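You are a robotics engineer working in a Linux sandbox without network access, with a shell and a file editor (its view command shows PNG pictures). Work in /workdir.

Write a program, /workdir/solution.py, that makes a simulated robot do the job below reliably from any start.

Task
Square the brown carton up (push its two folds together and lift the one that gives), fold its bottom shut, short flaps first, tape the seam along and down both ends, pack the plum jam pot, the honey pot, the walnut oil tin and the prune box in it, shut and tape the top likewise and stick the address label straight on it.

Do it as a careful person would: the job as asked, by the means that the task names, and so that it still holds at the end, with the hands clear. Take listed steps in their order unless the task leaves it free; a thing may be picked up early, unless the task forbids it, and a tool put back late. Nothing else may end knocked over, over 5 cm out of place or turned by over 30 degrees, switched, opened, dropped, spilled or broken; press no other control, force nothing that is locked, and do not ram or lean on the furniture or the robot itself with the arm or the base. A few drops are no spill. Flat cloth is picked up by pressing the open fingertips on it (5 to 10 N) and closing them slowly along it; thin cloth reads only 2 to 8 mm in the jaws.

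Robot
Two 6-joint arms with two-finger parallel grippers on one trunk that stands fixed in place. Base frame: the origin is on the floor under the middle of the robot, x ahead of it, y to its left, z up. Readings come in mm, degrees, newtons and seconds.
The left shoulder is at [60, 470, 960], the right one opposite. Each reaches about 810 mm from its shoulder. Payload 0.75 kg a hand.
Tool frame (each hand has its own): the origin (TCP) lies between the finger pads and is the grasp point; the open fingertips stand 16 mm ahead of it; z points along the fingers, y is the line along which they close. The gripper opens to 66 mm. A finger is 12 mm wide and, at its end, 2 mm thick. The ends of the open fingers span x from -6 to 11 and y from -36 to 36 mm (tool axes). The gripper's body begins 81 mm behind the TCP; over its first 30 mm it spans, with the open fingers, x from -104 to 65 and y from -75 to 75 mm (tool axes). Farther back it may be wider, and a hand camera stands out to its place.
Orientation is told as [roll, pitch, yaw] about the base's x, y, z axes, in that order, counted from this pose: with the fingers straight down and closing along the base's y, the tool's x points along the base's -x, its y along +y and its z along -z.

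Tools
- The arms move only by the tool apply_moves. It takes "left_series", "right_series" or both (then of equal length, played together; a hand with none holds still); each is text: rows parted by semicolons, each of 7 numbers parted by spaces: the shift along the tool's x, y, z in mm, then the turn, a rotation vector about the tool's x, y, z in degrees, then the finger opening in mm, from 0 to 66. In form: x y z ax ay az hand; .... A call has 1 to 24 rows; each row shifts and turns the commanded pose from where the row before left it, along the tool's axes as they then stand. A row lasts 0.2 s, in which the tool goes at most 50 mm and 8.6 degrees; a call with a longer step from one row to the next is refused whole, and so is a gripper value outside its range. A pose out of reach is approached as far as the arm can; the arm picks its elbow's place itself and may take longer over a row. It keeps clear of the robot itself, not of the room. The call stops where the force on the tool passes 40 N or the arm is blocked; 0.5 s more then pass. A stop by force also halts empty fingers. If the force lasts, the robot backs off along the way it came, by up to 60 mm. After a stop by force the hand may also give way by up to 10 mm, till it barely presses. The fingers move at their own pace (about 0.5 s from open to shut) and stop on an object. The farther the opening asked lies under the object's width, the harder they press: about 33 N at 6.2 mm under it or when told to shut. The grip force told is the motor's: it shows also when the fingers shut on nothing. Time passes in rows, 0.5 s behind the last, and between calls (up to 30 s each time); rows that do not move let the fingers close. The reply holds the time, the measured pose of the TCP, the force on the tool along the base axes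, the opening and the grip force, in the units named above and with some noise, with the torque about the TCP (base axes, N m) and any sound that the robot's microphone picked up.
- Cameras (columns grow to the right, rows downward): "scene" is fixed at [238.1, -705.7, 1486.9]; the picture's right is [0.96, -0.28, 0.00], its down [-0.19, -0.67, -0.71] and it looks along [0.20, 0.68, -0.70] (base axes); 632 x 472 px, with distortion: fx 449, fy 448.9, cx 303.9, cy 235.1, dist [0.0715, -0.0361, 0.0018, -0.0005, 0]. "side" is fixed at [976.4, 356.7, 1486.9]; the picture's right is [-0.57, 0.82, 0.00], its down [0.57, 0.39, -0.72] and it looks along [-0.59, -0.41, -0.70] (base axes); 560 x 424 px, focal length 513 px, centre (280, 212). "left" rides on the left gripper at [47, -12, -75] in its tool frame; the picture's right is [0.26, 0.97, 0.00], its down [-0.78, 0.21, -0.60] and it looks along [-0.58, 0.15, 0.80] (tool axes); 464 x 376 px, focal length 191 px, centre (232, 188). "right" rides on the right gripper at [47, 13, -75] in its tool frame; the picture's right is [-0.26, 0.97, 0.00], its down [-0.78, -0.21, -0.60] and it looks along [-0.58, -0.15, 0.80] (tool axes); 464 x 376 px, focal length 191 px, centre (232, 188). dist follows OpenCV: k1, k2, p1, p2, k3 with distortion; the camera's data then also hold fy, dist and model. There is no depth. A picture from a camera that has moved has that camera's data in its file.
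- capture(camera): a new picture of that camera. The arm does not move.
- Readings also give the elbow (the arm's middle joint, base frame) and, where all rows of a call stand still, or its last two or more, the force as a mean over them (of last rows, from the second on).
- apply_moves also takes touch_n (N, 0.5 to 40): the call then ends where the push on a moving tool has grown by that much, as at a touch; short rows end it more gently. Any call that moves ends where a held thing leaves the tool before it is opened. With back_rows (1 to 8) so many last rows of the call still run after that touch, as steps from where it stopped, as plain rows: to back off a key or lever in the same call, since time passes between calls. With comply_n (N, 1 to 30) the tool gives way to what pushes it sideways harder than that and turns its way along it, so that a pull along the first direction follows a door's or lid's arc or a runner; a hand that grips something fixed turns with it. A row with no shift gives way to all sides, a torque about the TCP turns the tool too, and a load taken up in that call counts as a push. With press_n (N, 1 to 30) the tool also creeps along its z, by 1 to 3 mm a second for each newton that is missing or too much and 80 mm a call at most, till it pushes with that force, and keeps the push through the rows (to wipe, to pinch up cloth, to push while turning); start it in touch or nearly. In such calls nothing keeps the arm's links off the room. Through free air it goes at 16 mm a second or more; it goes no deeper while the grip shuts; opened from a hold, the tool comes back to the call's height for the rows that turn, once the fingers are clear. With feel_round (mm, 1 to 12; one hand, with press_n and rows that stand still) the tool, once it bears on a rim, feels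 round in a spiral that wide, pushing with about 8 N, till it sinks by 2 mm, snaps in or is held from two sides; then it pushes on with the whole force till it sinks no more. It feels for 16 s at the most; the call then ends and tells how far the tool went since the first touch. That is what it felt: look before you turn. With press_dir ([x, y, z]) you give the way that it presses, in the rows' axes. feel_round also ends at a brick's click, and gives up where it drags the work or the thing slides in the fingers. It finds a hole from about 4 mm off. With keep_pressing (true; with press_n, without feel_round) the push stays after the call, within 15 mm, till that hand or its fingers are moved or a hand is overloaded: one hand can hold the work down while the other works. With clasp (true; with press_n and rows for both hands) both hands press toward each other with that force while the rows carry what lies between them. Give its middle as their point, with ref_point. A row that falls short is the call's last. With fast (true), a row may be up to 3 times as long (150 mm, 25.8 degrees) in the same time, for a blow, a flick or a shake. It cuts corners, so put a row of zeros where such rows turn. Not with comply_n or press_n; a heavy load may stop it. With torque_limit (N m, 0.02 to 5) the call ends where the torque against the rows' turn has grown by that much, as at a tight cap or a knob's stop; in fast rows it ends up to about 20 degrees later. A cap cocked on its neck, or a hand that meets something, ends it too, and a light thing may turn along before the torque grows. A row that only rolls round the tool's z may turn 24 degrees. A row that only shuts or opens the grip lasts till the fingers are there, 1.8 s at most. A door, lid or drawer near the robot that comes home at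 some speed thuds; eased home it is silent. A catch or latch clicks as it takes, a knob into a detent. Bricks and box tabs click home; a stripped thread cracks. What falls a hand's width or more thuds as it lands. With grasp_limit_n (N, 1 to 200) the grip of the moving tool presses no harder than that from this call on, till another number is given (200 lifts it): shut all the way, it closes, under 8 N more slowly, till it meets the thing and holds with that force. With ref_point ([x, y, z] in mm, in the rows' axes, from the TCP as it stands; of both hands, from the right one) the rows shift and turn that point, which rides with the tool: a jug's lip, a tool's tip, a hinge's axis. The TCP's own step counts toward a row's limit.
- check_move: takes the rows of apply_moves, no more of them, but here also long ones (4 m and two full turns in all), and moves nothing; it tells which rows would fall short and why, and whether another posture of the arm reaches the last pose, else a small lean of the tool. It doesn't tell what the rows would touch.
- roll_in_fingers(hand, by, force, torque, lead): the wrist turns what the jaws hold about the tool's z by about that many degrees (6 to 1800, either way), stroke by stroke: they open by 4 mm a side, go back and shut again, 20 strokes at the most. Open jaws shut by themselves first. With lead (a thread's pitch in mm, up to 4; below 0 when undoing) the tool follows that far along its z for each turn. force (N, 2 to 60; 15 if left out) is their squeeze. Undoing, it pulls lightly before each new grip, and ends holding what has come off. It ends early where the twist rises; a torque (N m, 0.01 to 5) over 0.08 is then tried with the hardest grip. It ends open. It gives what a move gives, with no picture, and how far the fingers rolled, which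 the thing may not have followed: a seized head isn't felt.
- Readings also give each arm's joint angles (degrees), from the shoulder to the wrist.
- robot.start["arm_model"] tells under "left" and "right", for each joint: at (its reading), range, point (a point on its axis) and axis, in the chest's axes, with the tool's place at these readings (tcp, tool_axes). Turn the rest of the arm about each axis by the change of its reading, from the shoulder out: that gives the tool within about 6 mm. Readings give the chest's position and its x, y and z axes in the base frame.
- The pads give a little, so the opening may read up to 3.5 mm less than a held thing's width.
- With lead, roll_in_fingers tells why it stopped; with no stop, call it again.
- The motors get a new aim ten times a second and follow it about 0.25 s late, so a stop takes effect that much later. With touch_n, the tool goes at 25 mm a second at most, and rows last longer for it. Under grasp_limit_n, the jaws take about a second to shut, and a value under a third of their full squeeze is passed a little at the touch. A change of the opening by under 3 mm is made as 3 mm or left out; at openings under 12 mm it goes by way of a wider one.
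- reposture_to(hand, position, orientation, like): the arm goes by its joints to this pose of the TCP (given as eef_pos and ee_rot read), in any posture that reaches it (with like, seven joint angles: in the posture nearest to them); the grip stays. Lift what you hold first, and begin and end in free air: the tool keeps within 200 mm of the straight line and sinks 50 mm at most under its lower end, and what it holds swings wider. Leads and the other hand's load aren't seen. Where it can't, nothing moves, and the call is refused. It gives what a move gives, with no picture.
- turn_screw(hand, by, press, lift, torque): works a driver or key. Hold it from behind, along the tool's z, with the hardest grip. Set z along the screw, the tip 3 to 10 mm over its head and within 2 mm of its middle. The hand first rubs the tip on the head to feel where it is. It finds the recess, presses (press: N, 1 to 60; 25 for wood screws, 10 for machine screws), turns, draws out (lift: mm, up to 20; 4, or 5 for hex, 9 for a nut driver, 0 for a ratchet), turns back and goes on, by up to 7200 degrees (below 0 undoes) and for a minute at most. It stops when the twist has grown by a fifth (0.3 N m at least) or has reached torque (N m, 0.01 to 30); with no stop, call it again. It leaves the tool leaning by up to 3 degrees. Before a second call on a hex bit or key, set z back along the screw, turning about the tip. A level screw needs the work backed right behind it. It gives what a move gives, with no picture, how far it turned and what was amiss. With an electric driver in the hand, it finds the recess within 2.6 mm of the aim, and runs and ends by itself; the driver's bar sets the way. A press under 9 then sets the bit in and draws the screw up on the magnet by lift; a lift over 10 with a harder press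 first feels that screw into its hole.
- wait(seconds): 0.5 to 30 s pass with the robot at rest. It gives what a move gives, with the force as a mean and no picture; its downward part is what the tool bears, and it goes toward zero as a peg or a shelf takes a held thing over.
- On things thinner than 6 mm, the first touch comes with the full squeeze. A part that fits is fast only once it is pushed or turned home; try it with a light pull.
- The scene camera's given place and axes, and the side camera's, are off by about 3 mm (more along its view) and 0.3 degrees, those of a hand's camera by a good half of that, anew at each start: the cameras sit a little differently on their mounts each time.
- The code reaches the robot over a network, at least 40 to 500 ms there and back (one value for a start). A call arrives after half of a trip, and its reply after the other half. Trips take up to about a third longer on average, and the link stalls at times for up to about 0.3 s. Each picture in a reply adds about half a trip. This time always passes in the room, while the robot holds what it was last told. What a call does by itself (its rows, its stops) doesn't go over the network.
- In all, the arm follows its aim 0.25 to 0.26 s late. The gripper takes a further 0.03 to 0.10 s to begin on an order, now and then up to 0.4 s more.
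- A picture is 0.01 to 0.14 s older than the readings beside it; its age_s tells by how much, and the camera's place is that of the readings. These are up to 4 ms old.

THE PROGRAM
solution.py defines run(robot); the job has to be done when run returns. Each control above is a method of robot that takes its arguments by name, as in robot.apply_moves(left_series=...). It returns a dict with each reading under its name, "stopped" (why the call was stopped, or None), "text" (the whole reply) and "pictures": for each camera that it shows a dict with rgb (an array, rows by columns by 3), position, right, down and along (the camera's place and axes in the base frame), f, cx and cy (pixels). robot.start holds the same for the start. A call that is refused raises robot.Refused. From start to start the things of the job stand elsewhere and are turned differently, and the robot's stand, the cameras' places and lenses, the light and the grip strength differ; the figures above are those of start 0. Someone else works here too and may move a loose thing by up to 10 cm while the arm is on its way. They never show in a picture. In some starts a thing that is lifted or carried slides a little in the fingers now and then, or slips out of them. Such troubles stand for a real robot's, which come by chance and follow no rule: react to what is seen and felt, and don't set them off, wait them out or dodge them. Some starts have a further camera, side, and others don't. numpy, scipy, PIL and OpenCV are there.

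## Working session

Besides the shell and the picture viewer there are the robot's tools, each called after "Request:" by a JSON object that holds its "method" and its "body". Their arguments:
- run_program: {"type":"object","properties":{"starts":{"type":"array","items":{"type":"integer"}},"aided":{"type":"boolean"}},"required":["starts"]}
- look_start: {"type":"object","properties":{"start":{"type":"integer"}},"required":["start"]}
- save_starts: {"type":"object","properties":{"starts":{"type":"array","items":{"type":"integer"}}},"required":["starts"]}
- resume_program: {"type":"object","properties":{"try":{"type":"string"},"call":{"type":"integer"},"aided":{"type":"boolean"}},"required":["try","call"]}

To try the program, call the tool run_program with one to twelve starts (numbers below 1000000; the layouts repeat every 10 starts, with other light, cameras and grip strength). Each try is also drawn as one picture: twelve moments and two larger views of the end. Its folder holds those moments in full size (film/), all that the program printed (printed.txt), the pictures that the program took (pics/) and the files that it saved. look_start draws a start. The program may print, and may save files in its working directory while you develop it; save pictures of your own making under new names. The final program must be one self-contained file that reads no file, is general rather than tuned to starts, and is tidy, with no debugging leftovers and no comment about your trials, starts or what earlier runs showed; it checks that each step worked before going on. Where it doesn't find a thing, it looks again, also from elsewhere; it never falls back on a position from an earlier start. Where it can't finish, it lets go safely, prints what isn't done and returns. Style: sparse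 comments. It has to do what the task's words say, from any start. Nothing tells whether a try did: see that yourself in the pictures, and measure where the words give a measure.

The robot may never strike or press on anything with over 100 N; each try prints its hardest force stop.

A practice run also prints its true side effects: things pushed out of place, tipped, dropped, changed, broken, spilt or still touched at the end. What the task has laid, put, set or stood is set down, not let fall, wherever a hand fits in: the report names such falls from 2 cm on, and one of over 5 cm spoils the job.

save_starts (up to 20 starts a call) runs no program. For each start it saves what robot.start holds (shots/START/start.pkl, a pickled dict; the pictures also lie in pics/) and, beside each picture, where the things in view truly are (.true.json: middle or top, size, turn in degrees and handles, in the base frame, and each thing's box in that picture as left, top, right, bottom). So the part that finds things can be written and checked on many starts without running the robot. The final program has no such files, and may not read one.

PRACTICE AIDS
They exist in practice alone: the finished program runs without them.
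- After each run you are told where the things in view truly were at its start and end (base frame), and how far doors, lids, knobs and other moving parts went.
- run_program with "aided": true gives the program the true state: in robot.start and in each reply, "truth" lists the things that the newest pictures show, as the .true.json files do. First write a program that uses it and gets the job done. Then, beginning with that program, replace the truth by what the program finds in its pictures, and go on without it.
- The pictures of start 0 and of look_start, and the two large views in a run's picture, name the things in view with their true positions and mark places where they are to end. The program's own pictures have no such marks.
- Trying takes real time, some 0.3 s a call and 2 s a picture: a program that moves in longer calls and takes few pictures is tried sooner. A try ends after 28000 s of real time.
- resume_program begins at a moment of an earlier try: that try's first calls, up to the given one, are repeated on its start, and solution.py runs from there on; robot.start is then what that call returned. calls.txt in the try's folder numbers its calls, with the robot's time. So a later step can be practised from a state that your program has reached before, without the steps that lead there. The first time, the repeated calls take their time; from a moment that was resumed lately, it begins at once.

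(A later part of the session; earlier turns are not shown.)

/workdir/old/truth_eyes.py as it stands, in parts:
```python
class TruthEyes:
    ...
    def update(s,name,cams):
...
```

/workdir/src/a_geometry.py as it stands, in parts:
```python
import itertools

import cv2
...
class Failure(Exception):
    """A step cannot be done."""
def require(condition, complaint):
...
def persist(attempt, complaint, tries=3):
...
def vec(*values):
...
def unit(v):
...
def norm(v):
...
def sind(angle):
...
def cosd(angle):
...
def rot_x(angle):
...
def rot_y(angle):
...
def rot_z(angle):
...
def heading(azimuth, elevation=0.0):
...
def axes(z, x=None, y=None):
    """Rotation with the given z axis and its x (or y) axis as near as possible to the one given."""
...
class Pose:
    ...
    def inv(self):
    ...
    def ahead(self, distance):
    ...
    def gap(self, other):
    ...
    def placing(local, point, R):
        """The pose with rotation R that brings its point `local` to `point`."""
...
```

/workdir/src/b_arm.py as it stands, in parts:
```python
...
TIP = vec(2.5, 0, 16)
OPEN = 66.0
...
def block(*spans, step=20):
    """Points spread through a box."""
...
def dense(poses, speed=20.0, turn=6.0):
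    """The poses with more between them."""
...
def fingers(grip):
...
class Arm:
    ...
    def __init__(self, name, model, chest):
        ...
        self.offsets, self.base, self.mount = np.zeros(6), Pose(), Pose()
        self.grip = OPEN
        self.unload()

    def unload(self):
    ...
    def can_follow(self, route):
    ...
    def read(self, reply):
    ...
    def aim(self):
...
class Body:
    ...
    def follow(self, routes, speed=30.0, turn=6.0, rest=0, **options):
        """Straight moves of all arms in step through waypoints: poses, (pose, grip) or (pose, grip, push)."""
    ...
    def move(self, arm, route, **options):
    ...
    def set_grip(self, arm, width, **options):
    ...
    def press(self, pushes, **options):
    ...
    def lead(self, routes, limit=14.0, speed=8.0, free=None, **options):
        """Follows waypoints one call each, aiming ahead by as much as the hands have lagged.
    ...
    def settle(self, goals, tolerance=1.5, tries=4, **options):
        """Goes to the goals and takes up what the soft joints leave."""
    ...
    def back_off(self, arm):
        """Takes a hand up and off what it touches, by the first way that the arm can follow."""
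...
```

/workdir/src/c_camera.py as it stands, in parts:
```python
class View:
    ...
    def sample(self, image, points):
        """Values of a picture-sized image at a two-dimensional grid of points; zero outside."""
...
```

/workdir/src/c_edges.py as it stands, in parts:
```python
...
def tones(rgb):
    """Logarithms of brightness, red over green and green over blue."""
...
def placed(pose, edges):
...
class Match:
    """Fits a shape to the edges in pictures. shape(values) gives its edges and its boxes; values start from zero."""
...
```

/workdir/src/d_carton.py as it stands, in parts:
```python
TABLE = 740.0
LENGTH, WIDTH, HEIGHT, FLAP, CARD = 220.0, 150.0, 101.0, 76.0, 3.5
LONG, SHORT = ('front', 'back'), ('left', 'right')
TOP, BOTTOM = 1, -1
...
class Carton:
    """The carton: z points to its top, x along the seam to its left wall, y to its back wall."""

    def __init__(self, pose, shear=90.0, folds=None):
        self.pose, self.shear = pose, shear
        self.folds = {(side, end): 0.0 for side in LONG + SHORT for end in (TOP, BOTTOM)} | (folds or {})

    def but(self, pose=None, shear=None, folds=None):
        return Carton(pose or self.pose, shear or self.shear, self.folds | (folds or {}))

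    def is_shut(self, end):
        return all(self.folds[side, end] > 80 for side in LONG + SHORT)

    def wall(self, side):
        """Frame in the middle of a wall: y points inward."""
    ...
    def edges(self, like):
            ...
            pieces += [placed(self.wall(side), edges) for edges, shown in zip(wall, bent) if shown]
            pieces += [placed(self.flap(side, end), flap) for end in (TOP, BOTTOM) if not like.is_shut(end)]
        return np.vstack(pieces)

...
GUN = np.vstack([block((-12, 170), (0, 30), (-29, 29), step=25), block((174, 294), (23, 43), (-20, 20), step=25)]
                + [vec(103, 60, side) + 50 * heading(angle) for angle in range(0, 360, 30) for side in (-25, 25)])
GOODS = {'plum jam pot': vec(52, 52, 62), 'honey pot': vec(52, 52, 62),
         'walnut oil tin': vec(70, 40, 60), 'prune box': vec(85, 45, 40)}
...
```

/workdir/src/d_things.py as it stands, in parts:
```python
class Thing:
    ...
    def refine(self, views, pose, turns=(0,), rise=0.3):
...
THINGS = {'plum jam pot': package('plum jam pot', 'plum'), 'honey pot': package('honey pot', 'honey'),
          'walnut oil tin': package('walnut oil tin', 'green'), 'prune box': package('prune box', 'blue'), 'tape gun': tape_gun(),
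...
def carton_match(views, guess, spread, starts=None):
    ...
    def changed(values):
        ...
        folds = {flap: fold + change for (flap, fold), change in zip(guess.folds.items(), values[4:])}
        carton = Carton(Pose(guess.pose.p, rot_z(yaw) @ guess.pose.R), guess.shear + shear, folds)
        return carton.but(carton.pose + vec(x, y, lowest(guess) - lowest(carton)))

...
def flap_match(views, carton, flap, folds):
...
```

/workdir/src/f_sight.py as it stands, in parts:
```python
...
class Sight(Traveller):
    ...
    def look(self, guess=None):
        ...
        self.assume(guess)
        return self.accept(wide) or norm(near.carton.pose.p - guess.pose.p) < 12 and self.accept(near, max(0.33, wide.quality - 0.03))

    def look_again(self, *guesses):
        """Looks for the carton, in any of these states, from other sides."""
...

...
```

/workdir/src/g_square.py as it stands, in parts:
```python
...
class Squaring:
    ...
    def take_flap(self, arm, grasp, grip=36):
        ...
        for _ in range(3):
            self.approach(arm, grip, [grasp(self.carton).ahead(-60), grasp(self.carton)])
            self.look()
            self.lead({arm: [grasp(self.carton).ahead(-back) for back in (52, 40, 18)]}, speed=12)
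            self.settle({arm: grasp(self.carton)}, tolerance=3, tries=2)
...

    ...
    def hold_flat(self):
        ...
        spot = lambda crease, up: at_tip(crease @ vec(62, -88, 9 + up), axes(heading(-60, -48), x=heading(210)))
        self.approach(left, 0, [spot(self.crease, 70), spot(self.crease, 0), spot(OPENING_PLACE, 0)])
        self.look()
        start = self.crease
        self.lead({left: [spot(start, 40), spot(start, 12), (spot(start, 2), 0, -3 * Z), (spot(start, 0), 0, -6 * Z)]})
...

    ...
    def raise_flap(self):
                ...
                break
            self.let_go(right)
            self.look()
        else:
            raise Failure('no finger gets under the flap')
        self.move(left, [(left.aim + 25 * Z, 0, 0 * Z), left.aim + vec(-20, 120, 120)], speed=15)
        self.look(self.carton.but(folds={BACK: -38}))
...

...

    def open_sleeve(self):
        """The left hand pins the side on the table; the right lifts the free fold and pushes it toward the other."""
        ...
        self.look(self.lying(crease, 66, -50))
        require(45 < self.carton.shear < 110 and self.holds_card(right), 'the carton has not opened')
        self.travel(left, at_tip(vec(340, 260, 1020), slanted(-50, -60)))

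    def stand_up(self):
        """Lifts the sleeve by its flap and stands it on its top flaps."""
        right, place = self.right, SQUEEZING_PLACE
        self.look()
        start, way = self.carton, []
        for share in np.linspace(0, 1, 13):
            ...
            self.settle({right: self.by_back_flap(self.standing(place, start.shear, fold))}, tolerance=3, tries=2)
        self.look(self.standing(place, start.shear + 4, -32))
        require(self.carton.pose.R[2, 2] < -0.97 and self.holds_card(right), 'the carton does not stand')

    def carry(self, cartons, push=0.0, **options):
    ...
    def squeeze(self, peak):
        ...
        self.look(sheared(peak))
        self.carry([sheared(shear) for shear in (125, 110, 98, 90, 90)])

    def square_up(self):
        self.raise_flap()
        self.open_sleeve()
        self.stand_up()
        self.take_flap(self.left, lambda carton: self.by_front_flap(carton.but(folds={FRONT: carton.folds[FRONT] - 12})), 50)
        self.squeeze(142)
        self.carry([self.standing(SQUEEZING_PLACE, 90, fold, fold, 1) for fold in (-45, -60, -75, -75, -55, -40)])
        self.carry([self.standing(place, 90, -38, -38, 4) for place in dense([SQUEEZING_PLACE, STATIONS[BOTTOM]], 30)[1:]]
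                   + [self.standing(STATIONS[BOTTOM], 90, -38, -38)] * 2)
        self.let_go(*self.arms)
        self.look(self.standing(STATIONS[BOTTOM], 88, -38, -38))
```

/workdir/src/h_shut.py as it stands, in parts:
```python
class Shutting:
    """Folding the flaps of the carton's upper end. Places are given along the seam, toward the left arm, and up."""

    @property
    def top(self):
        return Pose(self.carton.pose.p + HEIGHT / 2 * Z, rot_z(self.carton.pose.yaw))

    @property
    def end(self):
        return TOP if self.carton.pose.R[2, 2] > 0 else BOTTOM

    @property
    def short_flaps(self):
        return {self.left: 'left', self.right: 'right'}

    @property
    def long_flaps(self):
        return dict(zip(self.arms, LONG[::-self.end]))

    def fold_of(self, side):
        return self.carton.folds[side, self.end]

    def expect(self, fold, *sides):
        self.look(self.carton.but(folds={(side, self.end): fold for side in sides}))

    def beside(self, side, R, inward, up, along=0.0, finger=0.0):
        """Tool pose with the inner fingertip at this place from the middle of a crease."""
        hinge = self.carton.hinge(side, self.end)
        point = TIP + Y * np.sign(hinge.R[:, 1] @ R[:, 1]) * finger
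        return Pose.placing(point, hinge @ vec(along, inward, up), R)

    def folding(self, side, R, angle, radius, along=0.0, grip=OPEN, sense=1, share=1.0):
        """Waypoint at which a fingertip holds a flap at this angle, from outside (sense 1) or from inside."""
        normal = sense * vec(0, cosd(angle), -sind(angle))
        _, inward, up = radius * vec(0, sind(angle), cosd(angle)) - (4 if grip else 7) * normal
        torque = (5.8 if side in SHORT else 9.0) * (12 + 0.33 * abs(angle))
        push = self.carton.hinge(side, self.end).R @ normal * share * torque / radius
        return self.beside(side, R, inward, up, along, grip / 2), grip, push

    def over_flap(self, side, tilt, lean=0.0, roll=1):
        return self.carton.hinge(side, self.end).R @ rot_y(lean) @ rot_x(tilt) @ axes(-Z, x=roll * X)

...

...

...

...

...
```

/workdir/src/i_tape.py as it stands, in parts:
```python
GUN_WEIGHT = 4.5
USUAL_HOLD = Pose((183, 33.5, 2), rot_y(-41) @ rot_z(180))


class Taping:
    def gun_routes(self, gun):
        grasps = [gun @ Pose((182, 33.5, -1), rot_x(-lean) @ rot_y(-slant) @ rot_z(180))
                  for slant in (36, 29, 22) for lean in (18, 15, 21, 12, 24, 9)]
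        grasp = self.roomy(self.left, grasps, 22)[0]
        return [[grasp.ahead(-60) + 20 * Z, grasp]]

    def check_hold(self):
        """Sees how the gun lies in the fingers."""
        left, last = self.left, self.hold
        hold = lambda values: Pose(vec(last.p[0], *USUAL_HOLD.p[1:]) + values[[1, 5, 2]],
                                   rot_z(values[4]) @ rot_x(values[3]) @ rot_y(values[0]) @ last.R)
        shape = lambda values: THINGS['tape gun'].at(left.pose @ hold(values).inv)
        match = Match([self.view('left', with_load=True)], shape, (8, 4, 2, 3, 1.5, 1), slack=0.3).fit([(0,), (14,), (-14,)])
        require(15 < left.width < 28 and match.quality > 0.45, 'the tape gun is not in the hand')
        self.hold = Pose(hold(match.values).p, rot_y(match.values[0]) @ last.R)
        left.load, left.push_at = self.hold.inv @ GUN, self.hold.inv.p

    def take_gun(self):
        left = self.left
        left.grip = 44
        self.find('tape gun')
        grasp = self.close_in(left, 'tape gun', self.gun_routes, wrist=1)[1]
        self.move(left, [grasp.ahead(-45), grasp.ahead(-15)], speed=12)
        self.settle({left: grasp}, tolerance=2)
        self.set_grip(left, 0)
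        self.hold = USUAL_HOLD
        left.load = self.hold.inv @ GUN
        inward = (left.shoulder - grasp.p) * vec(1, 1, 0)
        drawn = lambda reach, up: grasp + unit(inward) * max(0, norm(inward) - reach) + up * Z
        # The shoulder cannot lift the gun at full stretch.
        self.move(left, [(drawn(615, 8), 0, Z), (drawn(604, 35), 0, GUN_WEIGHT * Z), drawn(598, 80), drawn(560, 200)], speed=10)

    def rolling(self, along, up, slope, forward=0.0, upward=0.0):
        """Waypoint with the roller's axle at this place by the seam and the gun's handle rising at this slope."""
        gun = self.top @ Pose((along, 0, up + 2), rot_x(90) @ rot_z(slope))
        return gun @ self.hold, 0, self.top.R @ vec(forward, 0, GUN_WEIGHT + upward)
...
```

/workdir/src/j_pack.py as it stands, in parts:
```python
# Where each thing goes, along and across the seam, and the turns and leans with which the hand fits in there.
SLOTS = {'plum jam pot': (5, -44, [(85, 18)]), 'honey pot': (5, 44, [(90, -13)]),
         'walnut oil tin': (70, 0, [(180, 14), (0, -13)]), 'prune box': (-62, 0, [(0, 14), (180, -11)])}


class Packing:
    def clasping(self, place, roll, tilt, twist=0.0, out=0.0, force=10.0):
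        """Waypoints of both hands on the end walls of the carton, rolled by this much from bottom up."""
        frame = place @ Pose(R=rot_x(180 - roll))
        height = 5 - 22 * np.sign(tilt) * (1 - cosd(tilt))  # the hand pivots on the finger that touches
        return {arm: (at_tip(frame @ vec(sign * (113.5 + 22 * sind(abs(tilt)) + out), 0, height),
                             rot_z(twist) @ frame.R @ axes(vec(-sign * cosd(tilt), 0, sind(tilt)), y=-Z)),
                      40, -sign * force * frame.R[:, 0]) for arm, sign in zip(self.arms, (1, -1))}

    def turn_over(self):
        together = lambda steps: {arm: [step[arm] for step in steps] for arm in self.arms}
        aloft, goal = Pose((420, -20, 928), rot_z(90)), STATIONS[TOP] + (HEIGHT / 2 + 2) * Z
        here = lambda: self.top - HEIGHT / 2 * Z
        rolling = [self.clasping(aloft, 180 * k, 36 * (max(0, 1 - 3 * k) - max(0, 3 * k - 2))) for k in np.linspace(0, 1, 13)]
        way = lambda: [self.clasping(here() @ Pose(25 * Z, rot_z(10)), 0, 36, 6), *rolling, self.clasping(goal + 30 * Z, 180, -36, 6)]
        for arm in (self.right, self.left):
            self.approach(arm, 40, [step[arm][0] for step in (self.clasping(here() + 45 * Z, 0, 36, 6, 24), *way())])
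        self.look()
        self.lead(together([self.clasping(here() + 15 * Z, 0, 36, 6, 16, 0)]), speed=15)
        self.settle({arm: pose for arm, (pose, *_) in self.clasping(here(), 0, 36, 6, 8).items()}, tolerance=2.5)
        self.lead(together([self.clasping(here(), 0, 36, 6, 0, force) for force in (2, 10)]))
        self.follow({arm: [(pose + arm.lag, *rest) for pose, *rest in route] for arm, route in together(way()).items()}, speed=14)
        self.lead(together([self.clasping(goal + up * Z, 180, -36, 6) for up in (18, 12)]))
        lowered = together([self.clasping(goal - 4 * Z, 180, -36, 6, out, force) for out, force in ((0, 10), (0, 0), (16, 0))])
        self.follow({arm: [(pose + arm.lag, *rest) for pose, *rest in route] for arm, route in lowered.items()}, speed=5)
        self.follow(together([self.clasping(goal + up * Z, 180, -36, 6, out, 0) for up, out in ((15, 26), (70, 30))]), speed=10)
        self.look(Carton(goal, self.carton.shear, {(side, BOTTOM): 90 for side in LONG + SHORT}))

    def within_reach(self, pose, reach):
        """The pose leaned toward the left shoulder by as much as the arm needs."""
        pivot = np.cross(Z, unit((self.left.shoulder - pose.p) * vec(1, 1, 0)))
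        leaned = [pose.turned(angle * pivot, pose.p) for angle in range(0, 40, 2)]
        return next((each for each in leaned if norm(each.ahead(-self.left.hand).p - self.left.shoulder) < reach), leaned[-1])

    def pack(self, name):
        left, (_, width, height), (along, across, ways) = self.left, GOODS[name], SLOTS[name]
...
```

```bash
cd /workdir && python - <<'E'
import sys; sys.path.insert(0,'dev'); from sub import sub
sub('src/d_carton.py',("""        \"\"\"The outer edges, without the creases that lie flat and the flaps that are shut in the carton `like`.\"\"\"""","""        \"\"\"The outer edges, without those of taped flaps and the creases that lie flat in the carton `like`.\"\"\""""),
("if not like.is_shut(end)]","if end not in self.taped]"),
("""    def is_shut(self, end):
        return all(self.folds[side, end] > 80 for side in LONG + SHORT)

""",""),
("""    def __init__(self, pose, shear=90.0, folds=None):
        self.pose, self.shear = pose, shear
""","""    def __init__(self, pose, shear=90.0, folds=None, taped=()):
        self.pose, self.shear, self.taped = pose, shear, taped
"""),
("""    def but(self, pose=None, shear=None, folds=None):
        return Carton(pose or self.pose, shear or self.shear, self.folds | (folds or {}))
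""","""    def but(self, pose=None, shear=None, folds=None, taped=()):
        return Carton(pose or self.pose, shear or self.shear, self.folds | (folds or {}), self.taped + taped)
"""))
sub('src/d_things.py',("carton = Carton(Pose(guess.pose.p, rot_z(yaw) @ guess.pose.R), guess.shear + shear, folds)","carton = guess.but(Pose(guess.pose.p, rot_z(yaw) @ guess.pose.R), guess.shear + shear, folds)"))
sub('src/f_sight.py',("""        return self.accept(wide) or norm(near.carton.pose.p - guess.pose.p) < 12 and self.accept(near, max(0.33, wide.quality - 0.03))""",
"""        stayed = norm(near.carton.pose.p - guess.pose.p) < 12 and near.quality > wide.quality - 0.04
        return self.accept(near, 0.33) if stayed else self.accept(wide, 0.42)"""))

# squaring
sub('src/g_square.py',("""            self.approach(arm, grip, [grasp(self.carton).ahead(-60), grasp(self.carton)])
            self.look()
""","""            self.come_to(lambda: {arm: (grip, [grasp(self.carton).ahead(-60), grasp(self.carton)])})
"""),
("""        self.approach(left, 0, [spot(self.crease, 70), spot(self.crease, 0), spot(OPENING_PLACE, 0)])
        self.look()
""","""        self.come_to(lambda: {left: (0, [spot(self.crease, 70), spot(self.crease, 0), spot(OPENING_PLACE, 0)])})
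"""),
("""        self.let_go(right)
        self.look(self.lying(OPENING_PLACE, 2, -46))
""","""        self.let_go(right)
        self.look(self.lying(OPENING_PLACE, 2, -46))
        self.review(BACK)
        return self.carton.folds[BACK] < -25
"""),
("""        require(45 < self.carton.shear < 110 and self.holds_card(right), 'the carton has not opened')
        self.travel(left, at_tip(vec(340, 260, 1020), slanted(-50, -60)))
""","""        self.travel(left, at_tip(vec(340, 260, 1020), slanted(-50, -60)))
        if self.holds_card(right) and self.look() and 45 < self.carton.shear < 110:
            return True
        self.let_go(right)
        self.look_again(*[self.lying(crease, shear, -46) for shear in (2, 20, 40, 66)])
        return False
"""),
("""        right, place = self.right, SQUEEZING_PLACE
        self.look()
""","""        right, place = self.right, SQUEEZING_PLACE
"""),
("""        self.look(self.standing(place, start.shear + 4, -32))
        require(self.carton.pose.R[2, 2] < -0.97 and self.holds_card(right), 'the carton does not stand')
""","""        stood = self.standing(place, start.shear + 4, -32)
        if not self.look(stood):
            self.look_again(stood)
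"""),
("""        self.carry([sheared(shear) for shear in (125, 110, 98, 90, 90)])
""","""        self.carry([sheared(shear) for shear in (125, 110, 98, 90, 90)])

    def make_square(self, peak):
        for arm, grasp, grip in ((self.right, self.by_back_flap, 36), (self.left, self.onto_front_flap, 50)):
            if not self.holds_card(arm):
                self.take_flap(arm, grasp, grip)
        self.squeeze(peak)
        self.carry([self.standing(SQUEEZING_PLACE, 90, fold, fold, 1) for fold in (-45, -60, -75, -75, -55, -40)])
        self.carry([self.standing(place, 90, -38, -38, 4) for place in dense([SQUEEZING_PLACE, STATIONS[BOTTOM]], 30)[1:]]
                   + [self.standing(STATIONS[BOTTOM], 90, -38, -38)] * 2)
        self.let_go(*self.arms)
        square = self.standing(STATIONS[BOTTOM], 88, -38, -38)
        if not self.look(square):
            self.look_again(square, square.but(shear=70))
        return self.carton.shear > 83
"""),
("    def open_sleeve(self):","""    def onto_front_flap(self, carton):
        return self.by_front_flap(carton.but(folds={FRONT: min(carton.folds[FRONT], -12)}))

    def open_sleeve(self):"""))
s=open('src/g_square.py').read(); s=s[:s.index("    def square_up(self):")]+'''    def square_up(self):
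        persist(self.raise_flap, 'the flap does not stay up', 2)
        persist(self.open_sleeve, 'the carton does not open')
        self.stand_up()
        require(any(self.make_square(peak) for peak in (142, 150)), 'the carton does not stay square')
'''
open('src/g_square.py','w').write(s)
sub('src/f_sight.py',("    def look_again(self, *guesses):","""    def review(self, *flaps):
        \"\"\"Corrects the folds of these flaps where the last pictures clearly show other ones.\"\"\"
        for flap in flaps:
            own, best = (flap_match(self.pictures, self.carton, flap, folds) for folds in ([self.carton.folds[flap]], range(-60, 91, 15)))
            if best.score > max(own.score, 0) + 3:
                self.assume(self.carton.but(folds={flap: best.values[0]}))

    def look_again(self, *guesses):"""))

open('src/h_shut.py','w').write('''class Shutting:
    """Folding the flaps of the carton's upper end. Places are given along the seam, toward the left arm, and up."""

    @property
    def top(self):
        return Pose(self.carton.pose.p + HEIGHT / 2 * Z, rot_z(self.carton.pose.yaw))

    @property
    def end(self):
        return TOP if self.carton.pose.R[2, 2] > 0 else BOTTOM

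    @property
    def short_flaps(self):
        return {self.left: 'left', self.right: 'right'}

    @property
    def long_flaps(self):
        return dict(zip(self.arms, LONG[::-self.end]))

    def fold_of(self, side):
        return self.carton.folds[side, self.end]

    def expect(self, fold, *sides, **others):
        """Looks whether these flaps have come to about this angle. Other flaps are taken to be at the angles given."""
        self.look(self.carton.but(folds={(side, self.end): angle for side, angle in (dict.fromkeys(sides, fold) | others).items()}))
        self.review(*[(side, self.end) for side in sides])
        return all(abs(self.fold_of(side) - fold) < 22 for side in sides)

    def beside(self, side, R, inward, up, along=0.0, finger=0.0):
        """Tool pose with the inner fingertip at this place from the middle of a crease."""
        hinge = self.carton.hinge(side, self.end)
        point = TIP + Y * np.sign(hinge.R[:, 1] @ R[:, 1]) * finger
        return Pose.placing(point, hinge @ vec(along, inward, up), R)

    def folding(self, side, R, angle, radius, along=0.0, grip=OPEN, sense=1, share=1.0):
        """Waypoint at which a fingertip holds a flap at this angle, from outside (sense 1) or from inside."""
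        normal = sense * vec(0, cosd(angle), -sind(angle))
        _, inward, up = radius * vec(0, sind(angle), cosd(angle)) - (4 if grip else 7) * normal
        torque = (5.8 if side in SHORT else 9.0) * (12 + 0.33 * abs(angle))
        push = self.carton.hinge(side, self.end).R @ normal * share * torque / radius
        return self.beside(side, R, inward, up, along, grip / 2), grip, push

    def over_flap(self, side, tilt, lean=0.0, roll=1):
        return self.carton.hinge(side, self.end).R @ rot_y(lean) @ rot_x(tilt) @ axes(-Z, x=roll * X)

    def over_short_flap(self, arm):
        return self.over_flap('left', 13, 16) if arm is self.left else self.over_flap('right', 14)

    def over_long_flap(self, arm):
        return self.over_flap(self.long_flaps[arm], *((18, 0) if arm is self.left else (8, -28)), roll=-1)

    def spread(self, sides, turn, angle=-75):
        """Bends two opposite flaps outward, both at once so that the carton stays where it is."""
        near = lambda arm, inward, up: self.beside(sides[arm], turn(arm), inward, up, finger=OPEN / 2)
        bent = lambda arm, k, share=1.0: self.folding(sides[arm], turn(arm), k, 55, sense=-1, share=share)
        self.come_to(lambda: {arm: (OPEN, [near(arm, 33, 110), near(arm, 30, 55), bent(arm, angle)[0]]) for arm in self.arms})
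        self.follow({arm: [near(arm, 33, 105), near(arm, 30, 62)] for arm in self.arms}, speed=15)
        self.lead({arm: [near(arm, 25, 55), near(arm, 12, 55)] for arm in self.arms})
        self.lead({arm: [bent(arm, k) for k in np.linspace(0, angle, 7)] for arm in self.arms}, limit=25)
        self.follow({arm: [bent(arm, angle + 25, 0), near(arm, -15, 110)] for arm in self.arms}, speed=12)
        return self.expect(angle / 2, *sides.values())

    def spread_flaps(self):
        """Makes room for the hand that packs."""
        self.centre()
        persist(lambda: self.spread(self.short_flaps, self.over_short_flap), 'the short flaps do not stay open')
        persist(lambda: self.spread(self.long_flaps, self.over_long_flap), 'the long flaps do not stay open')

    def fold_short_flaps(self, angle=113):
        sides, turn = self.short_flaps, self.over_short_flap
        near = lambda arm, inward, up: self.beside(sides[arm], turn(arm), inward, up, finger=OPEN / 2)
        bent = lambda arm, k, share=1.0: self.folding(sides[arm], turn(arm), k, 52, share=share)
        out = FLAP * sind(min(0, *map(self.fold_of, SHORT))) - 26
        self.come_to(lambda: {arm: (OPEN, [near(arm, out, 95), near(arm, out, 50), bent(arm, angle)[0]]) for arm in self.arms})
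        self.lead({arm: [near(arm, out, 85), near(arm, out, 58)] + [near(arm, k, 51) for k in np.arange(out + 8, -15, 19)]
                   for arm in self.arms})
        self.lead({arm: [bent(arm, k) for k in (-3, 15, 35, 60, 85, 100, angle)] for arm in self.arms}, limit=20)
        self.follow({arm: [bent(arm, 90, 0.3), bent(arm, 60, 0), near(arm, 35, 100)] for arm in self.arms}, speed=10)
        return self.expect(61, *SHORT)

    def closing(self, arm, angle, share=1.0):
        """Waypoint of a shut hand that folds its long flap."""
        turn, along = (slanted(-70, -32), 40) if arm is self.left else (slanted(55, -30), -20)
        radius = np.interp(angle, (-30, 20, 48, 88), (54, 60, 60, 50))
        return self.folding(self.long_flaps[arm], self.top.R @ turn, angle, radius, along, 0, share=share)

    def come_behind(self, arm):
        """Brings a shut hand to the outside of its long flap."""
        side, touch = self.long_flaps[arm], self.closing(arm, 0)[0]
        near = lambda out, up: touch + self.carton.hinge(side, self.end).R @ vec(0, FLAP * sind(min(0, self.fold_of(side))) - out, up)
        self.approach(arm, 0, [near(31, 4), near(7, -9), touch, self.closing(arm, 88)[0]])
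        self.lead({arm: near(19, -6)})
        self.settle({arm: near(7, -9)}, tolerance=3, tries=3)

    def arc(self, arm, angles):
        return [self.closing(arm, angle) for angle in angles if angle > min(-1, self.fold_of(self.long_flaps[arm]))]

    def anchoring(self, along, up):
        """Pose in which the right hand's pads, which alone grip card, bear on its half of the top."""
        return self.top @ at_tip(vec(along, -30, up), axes(heading(55, -42), x=heading(145)))

    def holding(self, across, up, grip, push):
        """Waypoint of the right hand over the far end of the seam."""
        return self.top @ at_tip(vec(66, across, up), slanted(40, -36)), grip, -push * Z

    def fold_first_flap(self):
        """The left hand lies across both short flaps till the right hand's long flap covers them."""
        left, right, side = self.left, self.right, self.long_flaps[self.right]
        bar = lambda up, push, along=-58: (self.top @ at_tip(vec(along, 48, up), axes(heading(180, -38), x=-Y)), 0, -push * Z)
        self.come_behind(right)
        self.approach(left, 0, [bar(95, 0)[0], bar(-9, 0)[0]])
        self.look()
        self.lead({left: [bar(66, 0), bar(46, 0), bar(26, 2), bar(8, 4), bar(-5, 7), bar(-9, 9)]})
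        self.lead({right: self.arc(right, (-30, -15, 0))}, limit=25, free=Z)
        self.lead({right: self.arc(right, (12, 24, 36, 48))}, limit=25)
        caught = self.expect(48, side, left=90, right=90)
        self.move(left, [bar(22, 0), bar(95, 0, -40)], speed=12)
        if not caught:
            return False
        self.lead({right: self.arc(right, (60, 75, 88)) + [self.closing(right, 90, 1.5)]}, limit=25)
        return self.expect(90, side)

    def fold_second_flap(self):
        left, right = self.left, self.right
        anchor = self.anchoring(-20, 4)
        self.move(right, (anchor, 0, -9 * Z))
        self.come_behind(left)
        arc = self.arc(left, (-30, -15, 0, 12, 24, 36, 48, 60, 75, 88)) + [self.closing(left, 90, 1.5)]
        self.lead({right: [(anchor, 0, -9 * Z - push * (1, 1, 0)) for _, _, push in arc], left: arc}, limit=25, free=Z)
        if self.expect(90, self.long_flaps[left]):
            return True
        self.back_off(left)
        return False

    def hold_seam(self):
        """The right hand takes both long flaps over."""
        left, right = self.left, self.right
        self.move(right, self.closing(right, 88, 0.6))
        self.lead({right: [self.holding(-28, 13, 0, 3), self.holding(-26, 14, OPEN, 3), self.holding(-10, 14, OPEN, 3),
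                           self.holding(0, 13, OPEN, 3), self.holding(0, 7, OPEN, 12)]})
        self.press({right: -20 * Z}, rest=1)
        self.move(left, [(left.aim + 30 * Z, 0, 0 * Z), left.aim.ahead(-60) + 50 * Z], speed=15)
        return self.expect(90, *LONG)

    def fold_long_flaps(self):
        if self.fold_first_flap() and (self.fold_second_flap() or self.fold_second_flap()) and self.hold_seam():
            return True
        for arm in self.arms:
            self.back_off(arm)
        sprung = {(side, self.end): min(self.fold_of(side), 60 if side in SHORT else 48) for side in LONG + SHORT}
        self.look_again(self.carton.but(folds=sprung))
        self.review(*sprung)
        self.centre()
        return False

    def shut(self):
        self.centre()
        persist(self.fold_short_flaps, 'the short flaps do not fold')
        persist(self.fold_long_flaps, 'the long flaps do not fold')
''')

open('src/i_tape.py','w').write('''GUN_WEIGHT = 4.5
USUAL_HOLD = Pose((183, 33.5, 2), rot_y(-41) @ rot_z(180))


def tape_shown(views, face):
    """By how much the middle of a face is more orange than its sides, in each picture that shows it."""
    patches = face @ (block((-8, 8), (-12, 12), (0, 0), step=3) + np.outer((0, 45, -45), Y)[:, None])
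    for view in views:
        seen = view.sample(view.image, patches)
        chroma, free = sum(tones(seen)[1:]), seen[..., 3] > 250
        if unit(view.pose.p - face.p) @ face.R[:, 2] > 0.2 and free[0].mean() > 0.3 and free[1:].mean() > 0.15:
            yield np.median(chroma[0][free[0]]) - np.median(chroma[1:][free[1:]])


class Taping:
    gun_home = None

    def gun_routes(self, gun):
        grasps = [gun @ Pose((182, 33.5, -1), rot_x(-lean) @ rot_y(-slant) @ rot_z(180))
                  for slant in (36, 29, 22) for lean in (18, 15, 21, 12, 24, 9)]
        grasp = self.roomy(self.left, grasps, 22)[0]
        return [[grasp.ahead(-60) + 20 * Z, grasp]]

    def holds_gun(self):
        return 15 < self.left.width < 28

    def check_hold(self):
        """Sees how the gun lies in the fingers."""
        left, last = self.left, self.hold
        require(self.holds_gun(), 'the tape gun has slipped out of the hand')
        hold = lambda values: Pose(vec(last.p[0], *USUAL_HOLD.p[1:]) + values[[1, 5, 2]],
                                   rot_z(values[4]) @ rot_x(values[3]) @ rot_y(values[0]) @ last.R)
        shape = lambda values: THINGS['tape gun'].at(left.pose @ hold(values).inv)
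        match = Match([self.view('left', with_load=True)], shape, (8, 4, 2, 3, 1.5, 1), slack=0.3).fit([(0,), (14,), (-14,)])
        if match.quality > 0.45:
            self.hold = Pose(hold(match.values).p, rot_y(match.values[0]) @ last.R)
        left.load, left.push_at = self.hold.inv @ GUN, self.hold.inv.p

    def drop_grip(self):
        left = self.left
        self.move(left, (left.aim + left.lag, 45, 0 * Z), rest=3)
        left.unload()
        self.move(left, [left.aim.ahead(-30), left.aim.ahead(-60) + 30 * Z], speed=12)

    def take_gun(self):
        left = self.left
        left.grip = 44
        self.find('tape gun')
        grasp = self.close_in(left, 'tape gun', self.gun_routes, wrist=1)[1]
        self.gun_home = self.gun_home or self.places['tape gun']
        self.move(left, [grasp.ahead(-45), grasp.ahead(-15)], speed=12)
        self.settle({left: grasp}, tolerance=2)
        self.set_grip(left, 0)
        self.hold = USUAL_HOLD
        if self.holds_gun():
            left.load = self.hold.inv @ GUN
            inward = (left.shoulder - grasp.p) * vec(1, 1, 0)
            drawn = lambda reach, up: grasp + unit(inward) * max(0, norm(inward) - reach) + up * Z
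            # The shoulder cannot lift the gun at full stretch.
            self.move(left, [(drawn(615, 8), 0, Z), (drawn(604, 35), 0, GUN_WEIGHT * Z), drawn(598, 80), drawn(560, 200)], speed=10)
        if not self.holds_gun():
            self.drop_grip()
        return self.holds_gun()

    def rolling(self, along, up, slope, forward=0.0, upward=0.0):
        """Waypoint with the roller's axle at this place by the seam and the gun's handle rising at this slope."""
        gun = self.top @ Pose((along, 0, up + 2), rot_x(90) @ rot_z(slope))
        return gun @ self.hold, 0, self.top.R @ vec(forward, 0, GUN_WEIGHT + upward)

    def roll(self, *stations, give=None):
        """Along the direction `give` the aim stays with the roller, so that it bears with the station's push alone."""
        left, roller = self.left, self.hold.inv.p
        for pose, *rest in (self.rolling(*station) for station in stations):
            if give is not None:
                pose += give * np.clip((left.pose @ roller - pose @ roller) @ give, -22, 22)
                left.lag -= give * (left.lag @ give)
            self.lead({left: (pose, *rest)}, free=give)

    def tape_near_end(self):
        left, right, seam = self.left, self.right, self.top.R[:, 0]
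        self.travel(left, [self.rolling(*station)[0] for station in
                           ((-150, -42, 95), (-124, 0, 90), (-110, 22, 85), (0, 12, 80), (110, 12, 60), (124, -40, 25))], wrist=1)
        self.check_hold()
        self.settle({left: self.rolling(-140, -47, 95)[0]}, tolerance=2.5)
        self.roll((-127, -47, 95), (-123, -47, 95, 3))
        self.roll((-124, -47, 95, 6), *[(-124, up, 95, 6.5, 2) for up in (-45, -33, -20, -8)], (-124, 1, 95, 5, 2), give=seam)
        self.roll((-122, 8, 94, 1, 2))
        self.check_hold()
        self.roll((-118, 17, 92, 1, 2), (-108, 20, 90, 1, 1), (-98, 14, 88, 1, -3))
        self.roll((-94, 12, 88, 2, -7), (-80, 12, 88, 2, -7), give=Z)
        self.check_hold()
        self.move(right, [(right.aim + 25 * Z, OPEN, 0 * Z), right.aim.ahead(-50) + vec(50, -60, 20)], speed=15)

    def tape_far_end(self):
        left, right, seam = self.left, self.right, self.top.R[:, 0]
        self.approach(right, 0, [self.anchoring(-50, 50), self.anchoring(-50, 0)])
        self.look()
        self.check_hold()
        self.lead({right: [self.anchoring(-50, 22), (self.anchoring(-50, 6), 0, -4 * Z)]})
        self.press({right: -14 * Z})
        self.roll((98, 12, 60, 2, -6), (108, 12, 54, 2, -6), give=Z)
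        self.roll((120, 13, 44, 2, -2), (129, 6, 35, 1, -1), (128, -6, 31, 0, -1))
        self.roll((124, -7, 30, -4), *[(124, up, 30, -7, -1) for up in (-8, -19, -31, -42)], give=seam)
        self.check_hold()
        self.move(left, [self.rolling(*station) for station in ((150, -42, 35), (185, -25, 42), (180, 55, 42))], speed=10)
        self.back_off(right)

    def run_tape(self):
        self.tape_near_end()
        self.roll(*[(along, 12, slope, 2, -7) for along, slope in ((-55, 85), (-28, 85), (0, 85), (30, 80), (60, 72), (85, 66))], give=Z)
        self.tape_far_end()

    def return_gun(self):
        left = self.left
        self.check_hold()
        places = [self.gun_home @ Pose(-shift * Y, rot_z(-turn)) @ Pose(self.hold.p, rot_x(-lean) @ self.hold.R)
                  for lean in range(6, 28, 3) for turn in (0, 3, 6) for shift in (0, 8, 16)]
        place = self.roomy(left, places, 16)[0]
        self.travel(left, [place + 120 * Z, place], wrist=1)
        self.lead({left: [place + up * Z for up in (60, 30, 14, 6)]})
        self.move(left, (place + left.lag, 0, 0 * Z), rest=1)
        self.drop_grip()
        self.spot('tape gun', [self.view('left')]) or self.find('tape gun')

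    def is_taped(self):
        """Looks at both ends and at the seam."""
        self.assume(self.carton.but(taped=(self.end,)))
        self.come_to_ends()
        faces = [Pose((along, 0, 2)) for along in (-80, 0, 80)] + [Pose((113.5 * sign, 0, -18), rot_y(90 * sign)) for sign in (1, -1)]
        shown = lambda: [max(tape_shown(self.pictures, self.top @ face), default=0) > 0.2 for face in faces]
        if not all(shown()[:3]):
            self.pictures.append(self.peer(self.left, self.top.p, 230))
        return all(shown())

    def press_seam(self):
        """Holds the carton for another strip of tape."""
        if self.expect(90, *LONG):
            self.approach(self.right, OPEN, [self.holding(0, up, OPEN, 0)[0] for up in (60, 5)])
            self.lead({self.right: [self.holding(0, 25, OPEN, 0), self.holding(0, 7, OPEN, 6)]})
            self.press({self.right: -20 * Z}, rest=1)
        else:
            persist(self.fold_long_flaps, 'the long flaps do not fold')

    def tape(self):
        for attempt in range(3):
            if attempt:
                self.press_seam()
            persist(self.take_gun, 'the tape gun does not stay in the hand')
            try:
                self.run_tape()
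            finally:
                self.return_gun()
            if self.is_taped():
                return
        raise Failure('the tape does not show along the seam and down both ends')
''')

open('src/j_turn.py','w').write('''TURNING_PLACE = Pose((415, -25, TABLE), rot_z(66))
ROLLING_AXIS = Pose((420, -25, 925), rot_z(85))
CLASP_HEIGHT = 20.0


class Turning:
    """Moving the carton between both hands' fingertips. Tilted fingers may slip, so in the air they are level."""

    @property
    def footing(self):
        return Pose((*self.carton.pose.p[:2], TABLE), self.top.R)

    def clasping(self, place, roll, tilt, out=0.0, force=12.0):
        """Waypoints of both hands on the end walls of the carton, rolled by this much from bottom up."""
        frame = place @ Pose(R=rot_x(180 - roll))
        height = CLASP_HEIGHT - 10 * np.sign(tilt) * (1 - cosd(tilt))  # the hand pivots on the finger that touches
        return {arm: (at_tip(frame @ vec(sign * (113.5 + 10 * sind(abs(tilt)) + out), 0, height),
                             frame.R @ axes(vec(-sign * cosd(tilt), 0, sind(tilt)), y=-Z)),
                      16, -sign * force * frame.R[:, 0]) for arm, sign in zip(self.arms, (1, -1))}

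    def upright(self, end, place, up, tilt, *rest):
        """Such waypoints for the carton on, or this far over, a place on the table."""
        middle = place + (HEIGHT / 2 + (2 if end == TOP else FLAP) + up) * Z
        return self.clasping(middle, 90 + 90 * end, -end * tilt, *rest)

    @property
    def clasp_tilt(self):
        """Steep enough to clear the goods, and flat enough to clear spread flaps."""
        return 30 if min(map(self.fold_of, SHORT)) < -20 else 34 if self.end == BOTTOM else 38

    def together(self, steps):
        return {arm: [step[arm] for step in steps] for arm in self.arms}

    def bear(self, steps, speed=14.0, **options):
        """Moves the clasping hands in one go, aimed ahead by their present lag."""
        lags = {arm: arm.lag for arm in self.arms}
        self.follow({arm: [(pose + lags[arm], *rest) for pose, *rest in route] for arm, route in self.together(steps).items()},
                    speed=speed, **options)
        for arm in self.arms:
            arm.lag = lags[arm]
        return norm(self.left.pose @ TIP - self.right.pose @ TIP) > 210

    def come_to_ends(self, way=()):
        first = lambda: self.upright(self.end, self.footing, 45 if self.clasp_tilt > 30 else 0, self.clasp_tilt, 24)
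        self.come_to(lambda: {arm: (16, [step[arm][0] for step in (first(), *way)]) for arm in (self.right, self.left)})

    def clasp(self, way):
        self.come_to_ends(way)
        here = lambda up, *rest: self.upright(self.end, self.footing, up, self.clasp_tilt, *rest)
        self.lead(self.together([here(10 if self.clasp_tilt > 30 else 0, 16, 0)]), speed=15)
        self.settle({arm: pose for arm, (pose, *_) in here(0, 8).items()}, tolerance=2.5)
        self.lead(self.together([here(0, 0, 2), here(0)]))
        return here(-3 * self.end)

    def unclasp(self, place, tilt):
        self.bear([self.upright(self.end, place, -3, tilt, 0, 0), self.upright(self.end, place, 0, tilt, 18, 0)], speed=6)
        if self.clasp_tilt > 30:
            self.bear([self.upright(self.end, place, 70, tilt, 30, 0)])

    def moved_to(self, place):
        return self.carton.but(place @ self.footing.inv @ self.carton.pose)

    def is_at(self, place, distance, angle):
        return (np.array(place.gap(self.footing)) < (distance, angle)).all()

    def centre(self):
        """Slides the carton back to its station if it has strayed."""
        station = STATIONS[self.end]
        for _ in range(2):
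            if not self.is_at(station, 16, 7):
                there = self.upright(self.end, station, -3 * self.end, self.clasp_tilt)
                self.bear([self.clasp([there]), there])
                self.unclasp(station, self.clasp_tilt)
                if not self.look(self.moved_to(station)):
                    self.look_again(self.carton)

    def roll_over(self):
        """One go at turning the carton from bottom up to top up. Returns whether the hands have kept it."""
        place = TURNING_PLACE
        drag = [self.upright(BOTTOM, place, 1, 33), self.upright(BOTTOM, place, 1, 10)]
        rolling = [self.clasping(ROLLING_AXIS - ROLLING_AXIS.R @ rot_x(180 - roll) @ (CLASP_HEIGHT * Z), roll, 0) for roll in range(0, 181, 15)]
        lowering = [self.upright(TOP, place, *each) for each in ((60, 6), (25, 13), (8, 14))]
        turned = self.carton.but(place @ Pose((HEIGHT / 2 + 2) * Z), folds={(side, TOP): 0.0 for side in LONG + SHORT})
        held = self.bear([self.clasp(drag + rolling + lowering), *drag])
        self.look(self.moved_to(place))
        if not (held and self.is_at(place, 15, 8)):
            self.unclasp(place, 10)
            self.look_again(self.carton)
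            return False
        if not (self.bear(rolling[:1]) and self.bear(rolling[1:]) and self.bear(lowering)):
            for arm in self.arms:
                self.back_off(arm)
            self.look_again(self.carton, turned)
            return False
        self.bear([self.upright(TOP, place, -3, 14)], speed=6, rest=1)
        self.assume(turned)
        self.bear([self.upright(TOP, each, -3, self.clasp_tilt) for each in (place, STATIONS[TOP])])
        self.unclasp(STATIONS[TOP], self.clasp_tilt)
        if not self.look(self.moved_to(STATIONS[TOP])):
            self.look_again(self.carton)
        return True

    def turn_over(self):
        persist(lambda: self.roll_over() or self.end == TOP, 'the carton slips out of the hands')
''')
import os; os.rename('src/k_label.py','src/l_label.py'); os.remove('src/j_pack.py')
open('src/k_pack.py','w').write('''# Where each thing goes, along and across the seam, and the turns and leans with which the hand fits in there.
SLOTS = {'plum jam pot': (5, -44, [(85, 18)]), 'honey pot': (5, 44, [(90, -13)]),
         'walnut oil tin': (70, 0, [(180, 14), (0, -13)]), 'prune box': (-62, 0, [(0, 14), (180, -11)])}


class Packing:
    def within_reach(self, pose, reach):
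        """The pose leaned toward the left shoulder by as much as the arm needs."""
        pivot = np.cross(Z, unit((self.left.shoulder - pose.p) * vec(1, 1, 0)))
        leaned = [pose.turned(angle * pivot, pose.p) for angle in range(0, 40, 2)]
        return next((each for each in leaned if norm(each.ahead(-self.left.hand).p - self.left.shoulder) < reach), leaned[-1])

    def over_slot(self, name, hold, up):
        return self.within_reach(self.footing @ Pose((*SLOTS[name][:2], 7)) @ hold + up * Z, 565 if up > 80 else 575)

    def picks(self, name, thing):
        """Poses that take the thing with room for the hand and the least tilt, each with its pose in the slot."""
        holds, tilts = {}, {}
        for tilt, (turn, lean) in itertools.product((0, 8, -8, 15, -15), SLOTS[name][2]):
            hold = Pose((GOODS[name][2] - 6) * Z, axes(vec(-sind(lean), 0, -cosd(lean)), x=X))
            for angle in self.footing.yaw + turn + np.arange(-120, 121, 20) if 'pot' in name else (thing.yaw, thing.yaw + 180):
                pick, placed_hold = Pose(thing.p, rot_z(angle)) @ hold.turned(tilt * X, hold.p), Pose(R=rot_z(turn)) @ hold
                if self.left.can_follow(self.packing_route(name, pick, placed_hold)):
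                    holds[pick], tilts[pick] = placed_hold, abs(tilt)
        picks = self.roomy(self.left, holds, 16, 120)
        return {pick: holds[pick] for pick in picks if tilts[pick] == tilts[picks[0]]}

    def packing_route(self, name, pick, hold):
        return [pick + 70 * Z, pick, pick + 190 * Z] + [self.over_slot(name, hold, up) for up in (175, 120, 0)]

    def holds_good(self, name):
        return abs(self.left.width - GOODS[name][1]) < 7

    def lower_in(self, name, hold):
        """Returns whether the thing has come down on the carton's floor."""
        left, over = self.left, lambda up: self.over_slot(name, hold, up)
        self.look()
        self.move(left, over(120), speed=25)
        self.lead({left: [over(up) for up in (90, 76, 74)]}, speed=15)
        self.lead({left: [over(up) for up in (45, 20)]}, speed=10)
        if left.pose.p[2] < over(38).p[2]:
            self.settle({left: over(1)}, tolerance=3)
        if left.pose.p[2] < over(14).p[2]:
            return True
        self.move(left, [left.aim + 40 * Z, over(120), over(175)], speed=15)
        return False

    def pack(self, name):
        left, width, holds = self.left, GOODS[name][1], {}

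        def routes(thing):
            holds.clear()
            holds.update(self.picks(name, thing))
            return [self.packing_route(name, *each) for each in holds.items()]

        left.grip = min(OPEN, width + 22)
        pick = self.close_in(left, name, routes)[1]
        hold = holds[min(holds, key=lambda each: each.gap(pick)[1])]
        self.lead({left: [pick + up * Z for up in (65, 45, 30, 12, 0)]})
        self.set_grip(left, 0)
        for waypoint in (pick + 25 * Z, [pick + 190 * Z, self.over_slot(name, hold, 175)]):
            if self.holds_good(name):
                self.move(left, waypoint, speed=25)
        if not self.holds_good(name):
            self.set_grip(left, OPEN)
            self.back_off(left)
            return False
        if not (self.lower_in(name, hold) or self.lower_in(name, hold)):
            self.move(left, [pick + 190 * Z, pick + 20 * Z])
            self.settle({left: pick})
            self.set_grip(left, OPEN)
            raise Failure(f'the {name} does not go down into the carton')
        self.set_grip(left, width + 9)
        self.move(left, [left.aim + 30 * Z] + [self.over_slot(name, hold, up) for up in (100, 150)], speed=15, rest=1)
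        self.look()
        return True

    def pack_all(self):
        self.spread_flaps()
        for name in GOODS:
            self.centre()
            self.travel(self.right, at_tip(vec(440, -190, 1010), slanted(100, -45)))
            persist(lambda: self.pack(name), f'the {name} does not stay in the hand')
''')

open('src/l_label.py','w').write('''PINCH = -43.0  # where along the label the fingertips hold it


def held_label(root, values):
    """The outline of a label that droops from the fingers, turned and shifted in them."""
    turn, bend, curl, along, across = values
    flat = THINGS['label'].edges
    flat = placed(Pose(R=rot_z(turn)) @ Pose((along - PINCH, across, 0)), flat[flat[:, 0, 0] > PINCH + 8])
    reach, side, _ = flat[:, 0].T
    edges = np.array([piece @ rot_y(bend + curl * x / 100).T for piece, x in zip(flat, reach)])
    chord = bend + curl * reach / 200
    edges[:, 0] = np.c_[reach * cosd(chord), side, -reach * sind(chord)]
    return placed(root, edges), []


class Labelling:
    @property
    def label_place(self):
        return self.top @ Pose((0, -32, 1))

    def pinching(self, label, along, up, slope):
        """Pose of the right hand at the near end of a label, fingers over and under it."""
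        return label @ at_tip(vec(along, 0, up), axes(heading(0, -slope), y=Z))

    def dabbing(self, along, up, across=0):
        return self.label_place @ at_tip(vec(along, across, up), slanted(-110, -45))

    def take_label(self):
        right = self.right
        right.grip = 24
        self.find('label')
        route = lambda label: [self.pinching(label, *each, 30) for each in ((-72, 60), (-68, 0), (PINCH, 0), (-50, 110))]
        self.close_in(right, 'label', lambda label: [route(label)], wrist=-1)
        label = self.note('label', self.places['label'])
        at = lambda along, up: self.pinching(label, along, up, 30)
        self.lead({right: [at(-72, 40), at(-70, 20), at(-68, 0)]})
        self.settle({right: at(-64, 0)})
        self.settle({right: at(PINCH, 0)}, tolerance=2)
        self.set_grip(right, 0)
        self.move(right, [at(-45, 10), at(-48, 25), at(-50, 50), at(-50, 110)], speed=8)

    def bring_label(self):
        """Holds the label over the carton. Returns how it lies in the fingers, or None if it is not there."""
        right = self.right
        right.load = block((-38, 38), (-40, 0), (16, 110))
        self.travel(right, [self.pinching(self.label_place, *each) for each in ((-40, 110, 10), (-40, 60, 10), (PINCH, 3, 26))], wrist=-1)
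        right.unload()
        self.come_to(lambda: {self.left: (30, [self.dabbing(60, 110, 90), self.dabbing(35, 0)])})
        root = right.pose @ Pose(TIP, axes(Y, x=Z))
        match = Match(self.pictures, lambda values: held_label(root, values), (5, 8, 12, 3, 2), 'white')
        turn, _, _, along, across = match.fit(itertools.product((0, -14, 14), (3,), (20, 45))).values
        return Pose(PINCH * X, rot_z(turn)) @ Pose((along - PINCH, across, 0)) if match.quality > 0.45 else None

    def lay_label(self, offset):
        """The label's far half is laid on the carton and pressed on before the fingers let go of its near end."""
        left, right, dab = self.left, self.right, self.dabbing
        at = lambda *place: self.pinching(self.label_place @ offset.inv, *place)
        self.lead({right: [at(*each) for each in ((-40, 70, 10), (-40, 50, 10), (-41, 35, 12), (-42, 20, 18), (-43, 8, 24), (-43, 5, 25))]}, rest=1)
        self.lead({left: [dab(45, 50, 20), dab(35, 20), (dab(35, 2), 30, -3 * Z)]})
        self.press({left: -8 * Z}, rest=1)
        self.move(right, (right.aim + 5 * Z, 14), rest=2)
        self.move(right, [at(-62, 12, 25), at(-80, 25, 25)], speed=5, rest=1)
        self.move(right, at(-130, 80, 25))
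        for along in (10, -15, -45, 50):
            self.move(left, [(left.aim + 20 * Z, 30, 0 * Z), dab(along, 18)])
            self.move(left, (dab(along, 0), 30, -8 * Z), rest=1)
        self.move(left, [(left.aim + 30 * Z, 30, 0 * Z), dab(0, 120, 40)])

    def check_label(self):
        for attempt in range(3):
            picture = self.peer(self.left, self.label_place.p, 220, attempt)
            self.look()
            match = THINGS['label'].refine([picture, *self.pictures], self.label_place + Z, (0, -15, 15), rise=2)
            if match.good:
                return require(match.pose.gap(self.label_place)[1] < 6, 'the label is stuck on askew')
        raise Failure('the label is not to be seen on the carton')

    def label(self):
        for attempt in range(3):
            self.take_label()
            offset = self.bring_label()
            if offset or not self.spot('label', self.views() + [self.peer(self.right, self.places['label'].p)]):
                break
        self.lay_label(offset or self.bring_label() or Pose())
        self.check_label()
''')
open('src/m_job.py','w').write('''class Job(Squaring, Shutting, Taping, Turning, Packing, Labelling, Sight):
    def steps(self):
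        return [('find the things', self.survey), ('square the carton up', self.square_up),
                ('shut the bottom', self.shut), ('tape the bottom', self.tape), ('turn the carton over', self.turn_over),
                ('pack the goods', self.pack_all), ('shut the top', self.shut), ('tape the top', self.tape),
                ('stick the label on', self.label)]

    def clear_hands(self):
        """Lets go of what the fingers still hold or press and takes the hands away."""
        for arm in self.arms:
            with contextlib.suppress(Failure):
                self.move(arm, (arm.aim, max(arm.grip, min(OPEN, arm.width + 14)), 0 * Z), rest=3)
                arm.unload()
                self.back_off(arm)


def run(robot):
    job = Job(robot)
    steps = job.steps()
    for number, (_, step) in enumerate(steps):
        try:
            step()
        except Failure as failure:
            job.clear_hands()
            print(f'Stopped because {failure}. Not done:', '; '.join(name for name, _ in steps[number:]))
            return
    job.clear_hands()
    print('The carton is packed, taped and labelled.')
''')
sub('src/a_geometry.py',("import itertools\n","import contextlib\nimport itertools\n"))
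sub('src/b_arm.py',("        self.grip = OPEN\n        self.unload()","        self.grip = OPEN\n        self.unload()"))
E
grep -n "def run\|push\b" src/b_arm.py | head -20
```

```text
139:        self.push, self.lag, self.slip = np.zeros(3), np.zeros(3), np.zeros(6)
145:    def strain(self, q, push):
146:        """How far the soft joints must be aimed beyond q for the hand to push with this force."""
147:        if not push.any():
150:        return vec(*[(self.pose_at(q + 0.1 * step) @ self.push_at - point) @ push for step in np.eye(6)]) / 1.745 / STIFFNESS
179:        for q, self.grip, self.push in steps:
182:            commands.append((self.nominal(q + self.strain(q, self.push) - self.sag(q)), self.grip))
216:        """Runs paths {arm: [(joints, grip, push), ...]} of equal length. Returns False if something is in the way.
219:        held = {arm: [(arm.aim_q, arm.grip, arm.push)] for arm in self.arms if arm not in paths}
248:        """Straight moves of all arms in step through waypoints: poses, (pose, grip) or (pose, grip, push)."""
250:        paths = {arm: [(arm.aim_q, arm.grip, arm.push)] for arm in routes}
256:                grip, push = given + held[len(given):]
257:                legs[arm] = arm.pose_at(q), goal, grip, push
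259:                steps = max(steps, int(np.ceil(max(distance / speed, angle / turn, norm(push - held[1]) / 2.5) - 1e-3)))
261:            for arm, (start, goal, grip, push) in legs.items():
266:                paths[arm] += [(q, grip, pushed + share * (push - pushed)) for q, share in zip(path, shares)]
273:        return self.play({arm: [(arm.aim_q, width, arm.push)]}, **options)
276:        return self.follow({arm: (arm.aim, arm.grip, vec(*push)) for arm, push in pushes.items()}, **options)
322:        return self.play({arm: [(q, arm.grip, arm.push) for q in np.linspace(arm.aim_q, goal, steps + 1)[1:]]})
```

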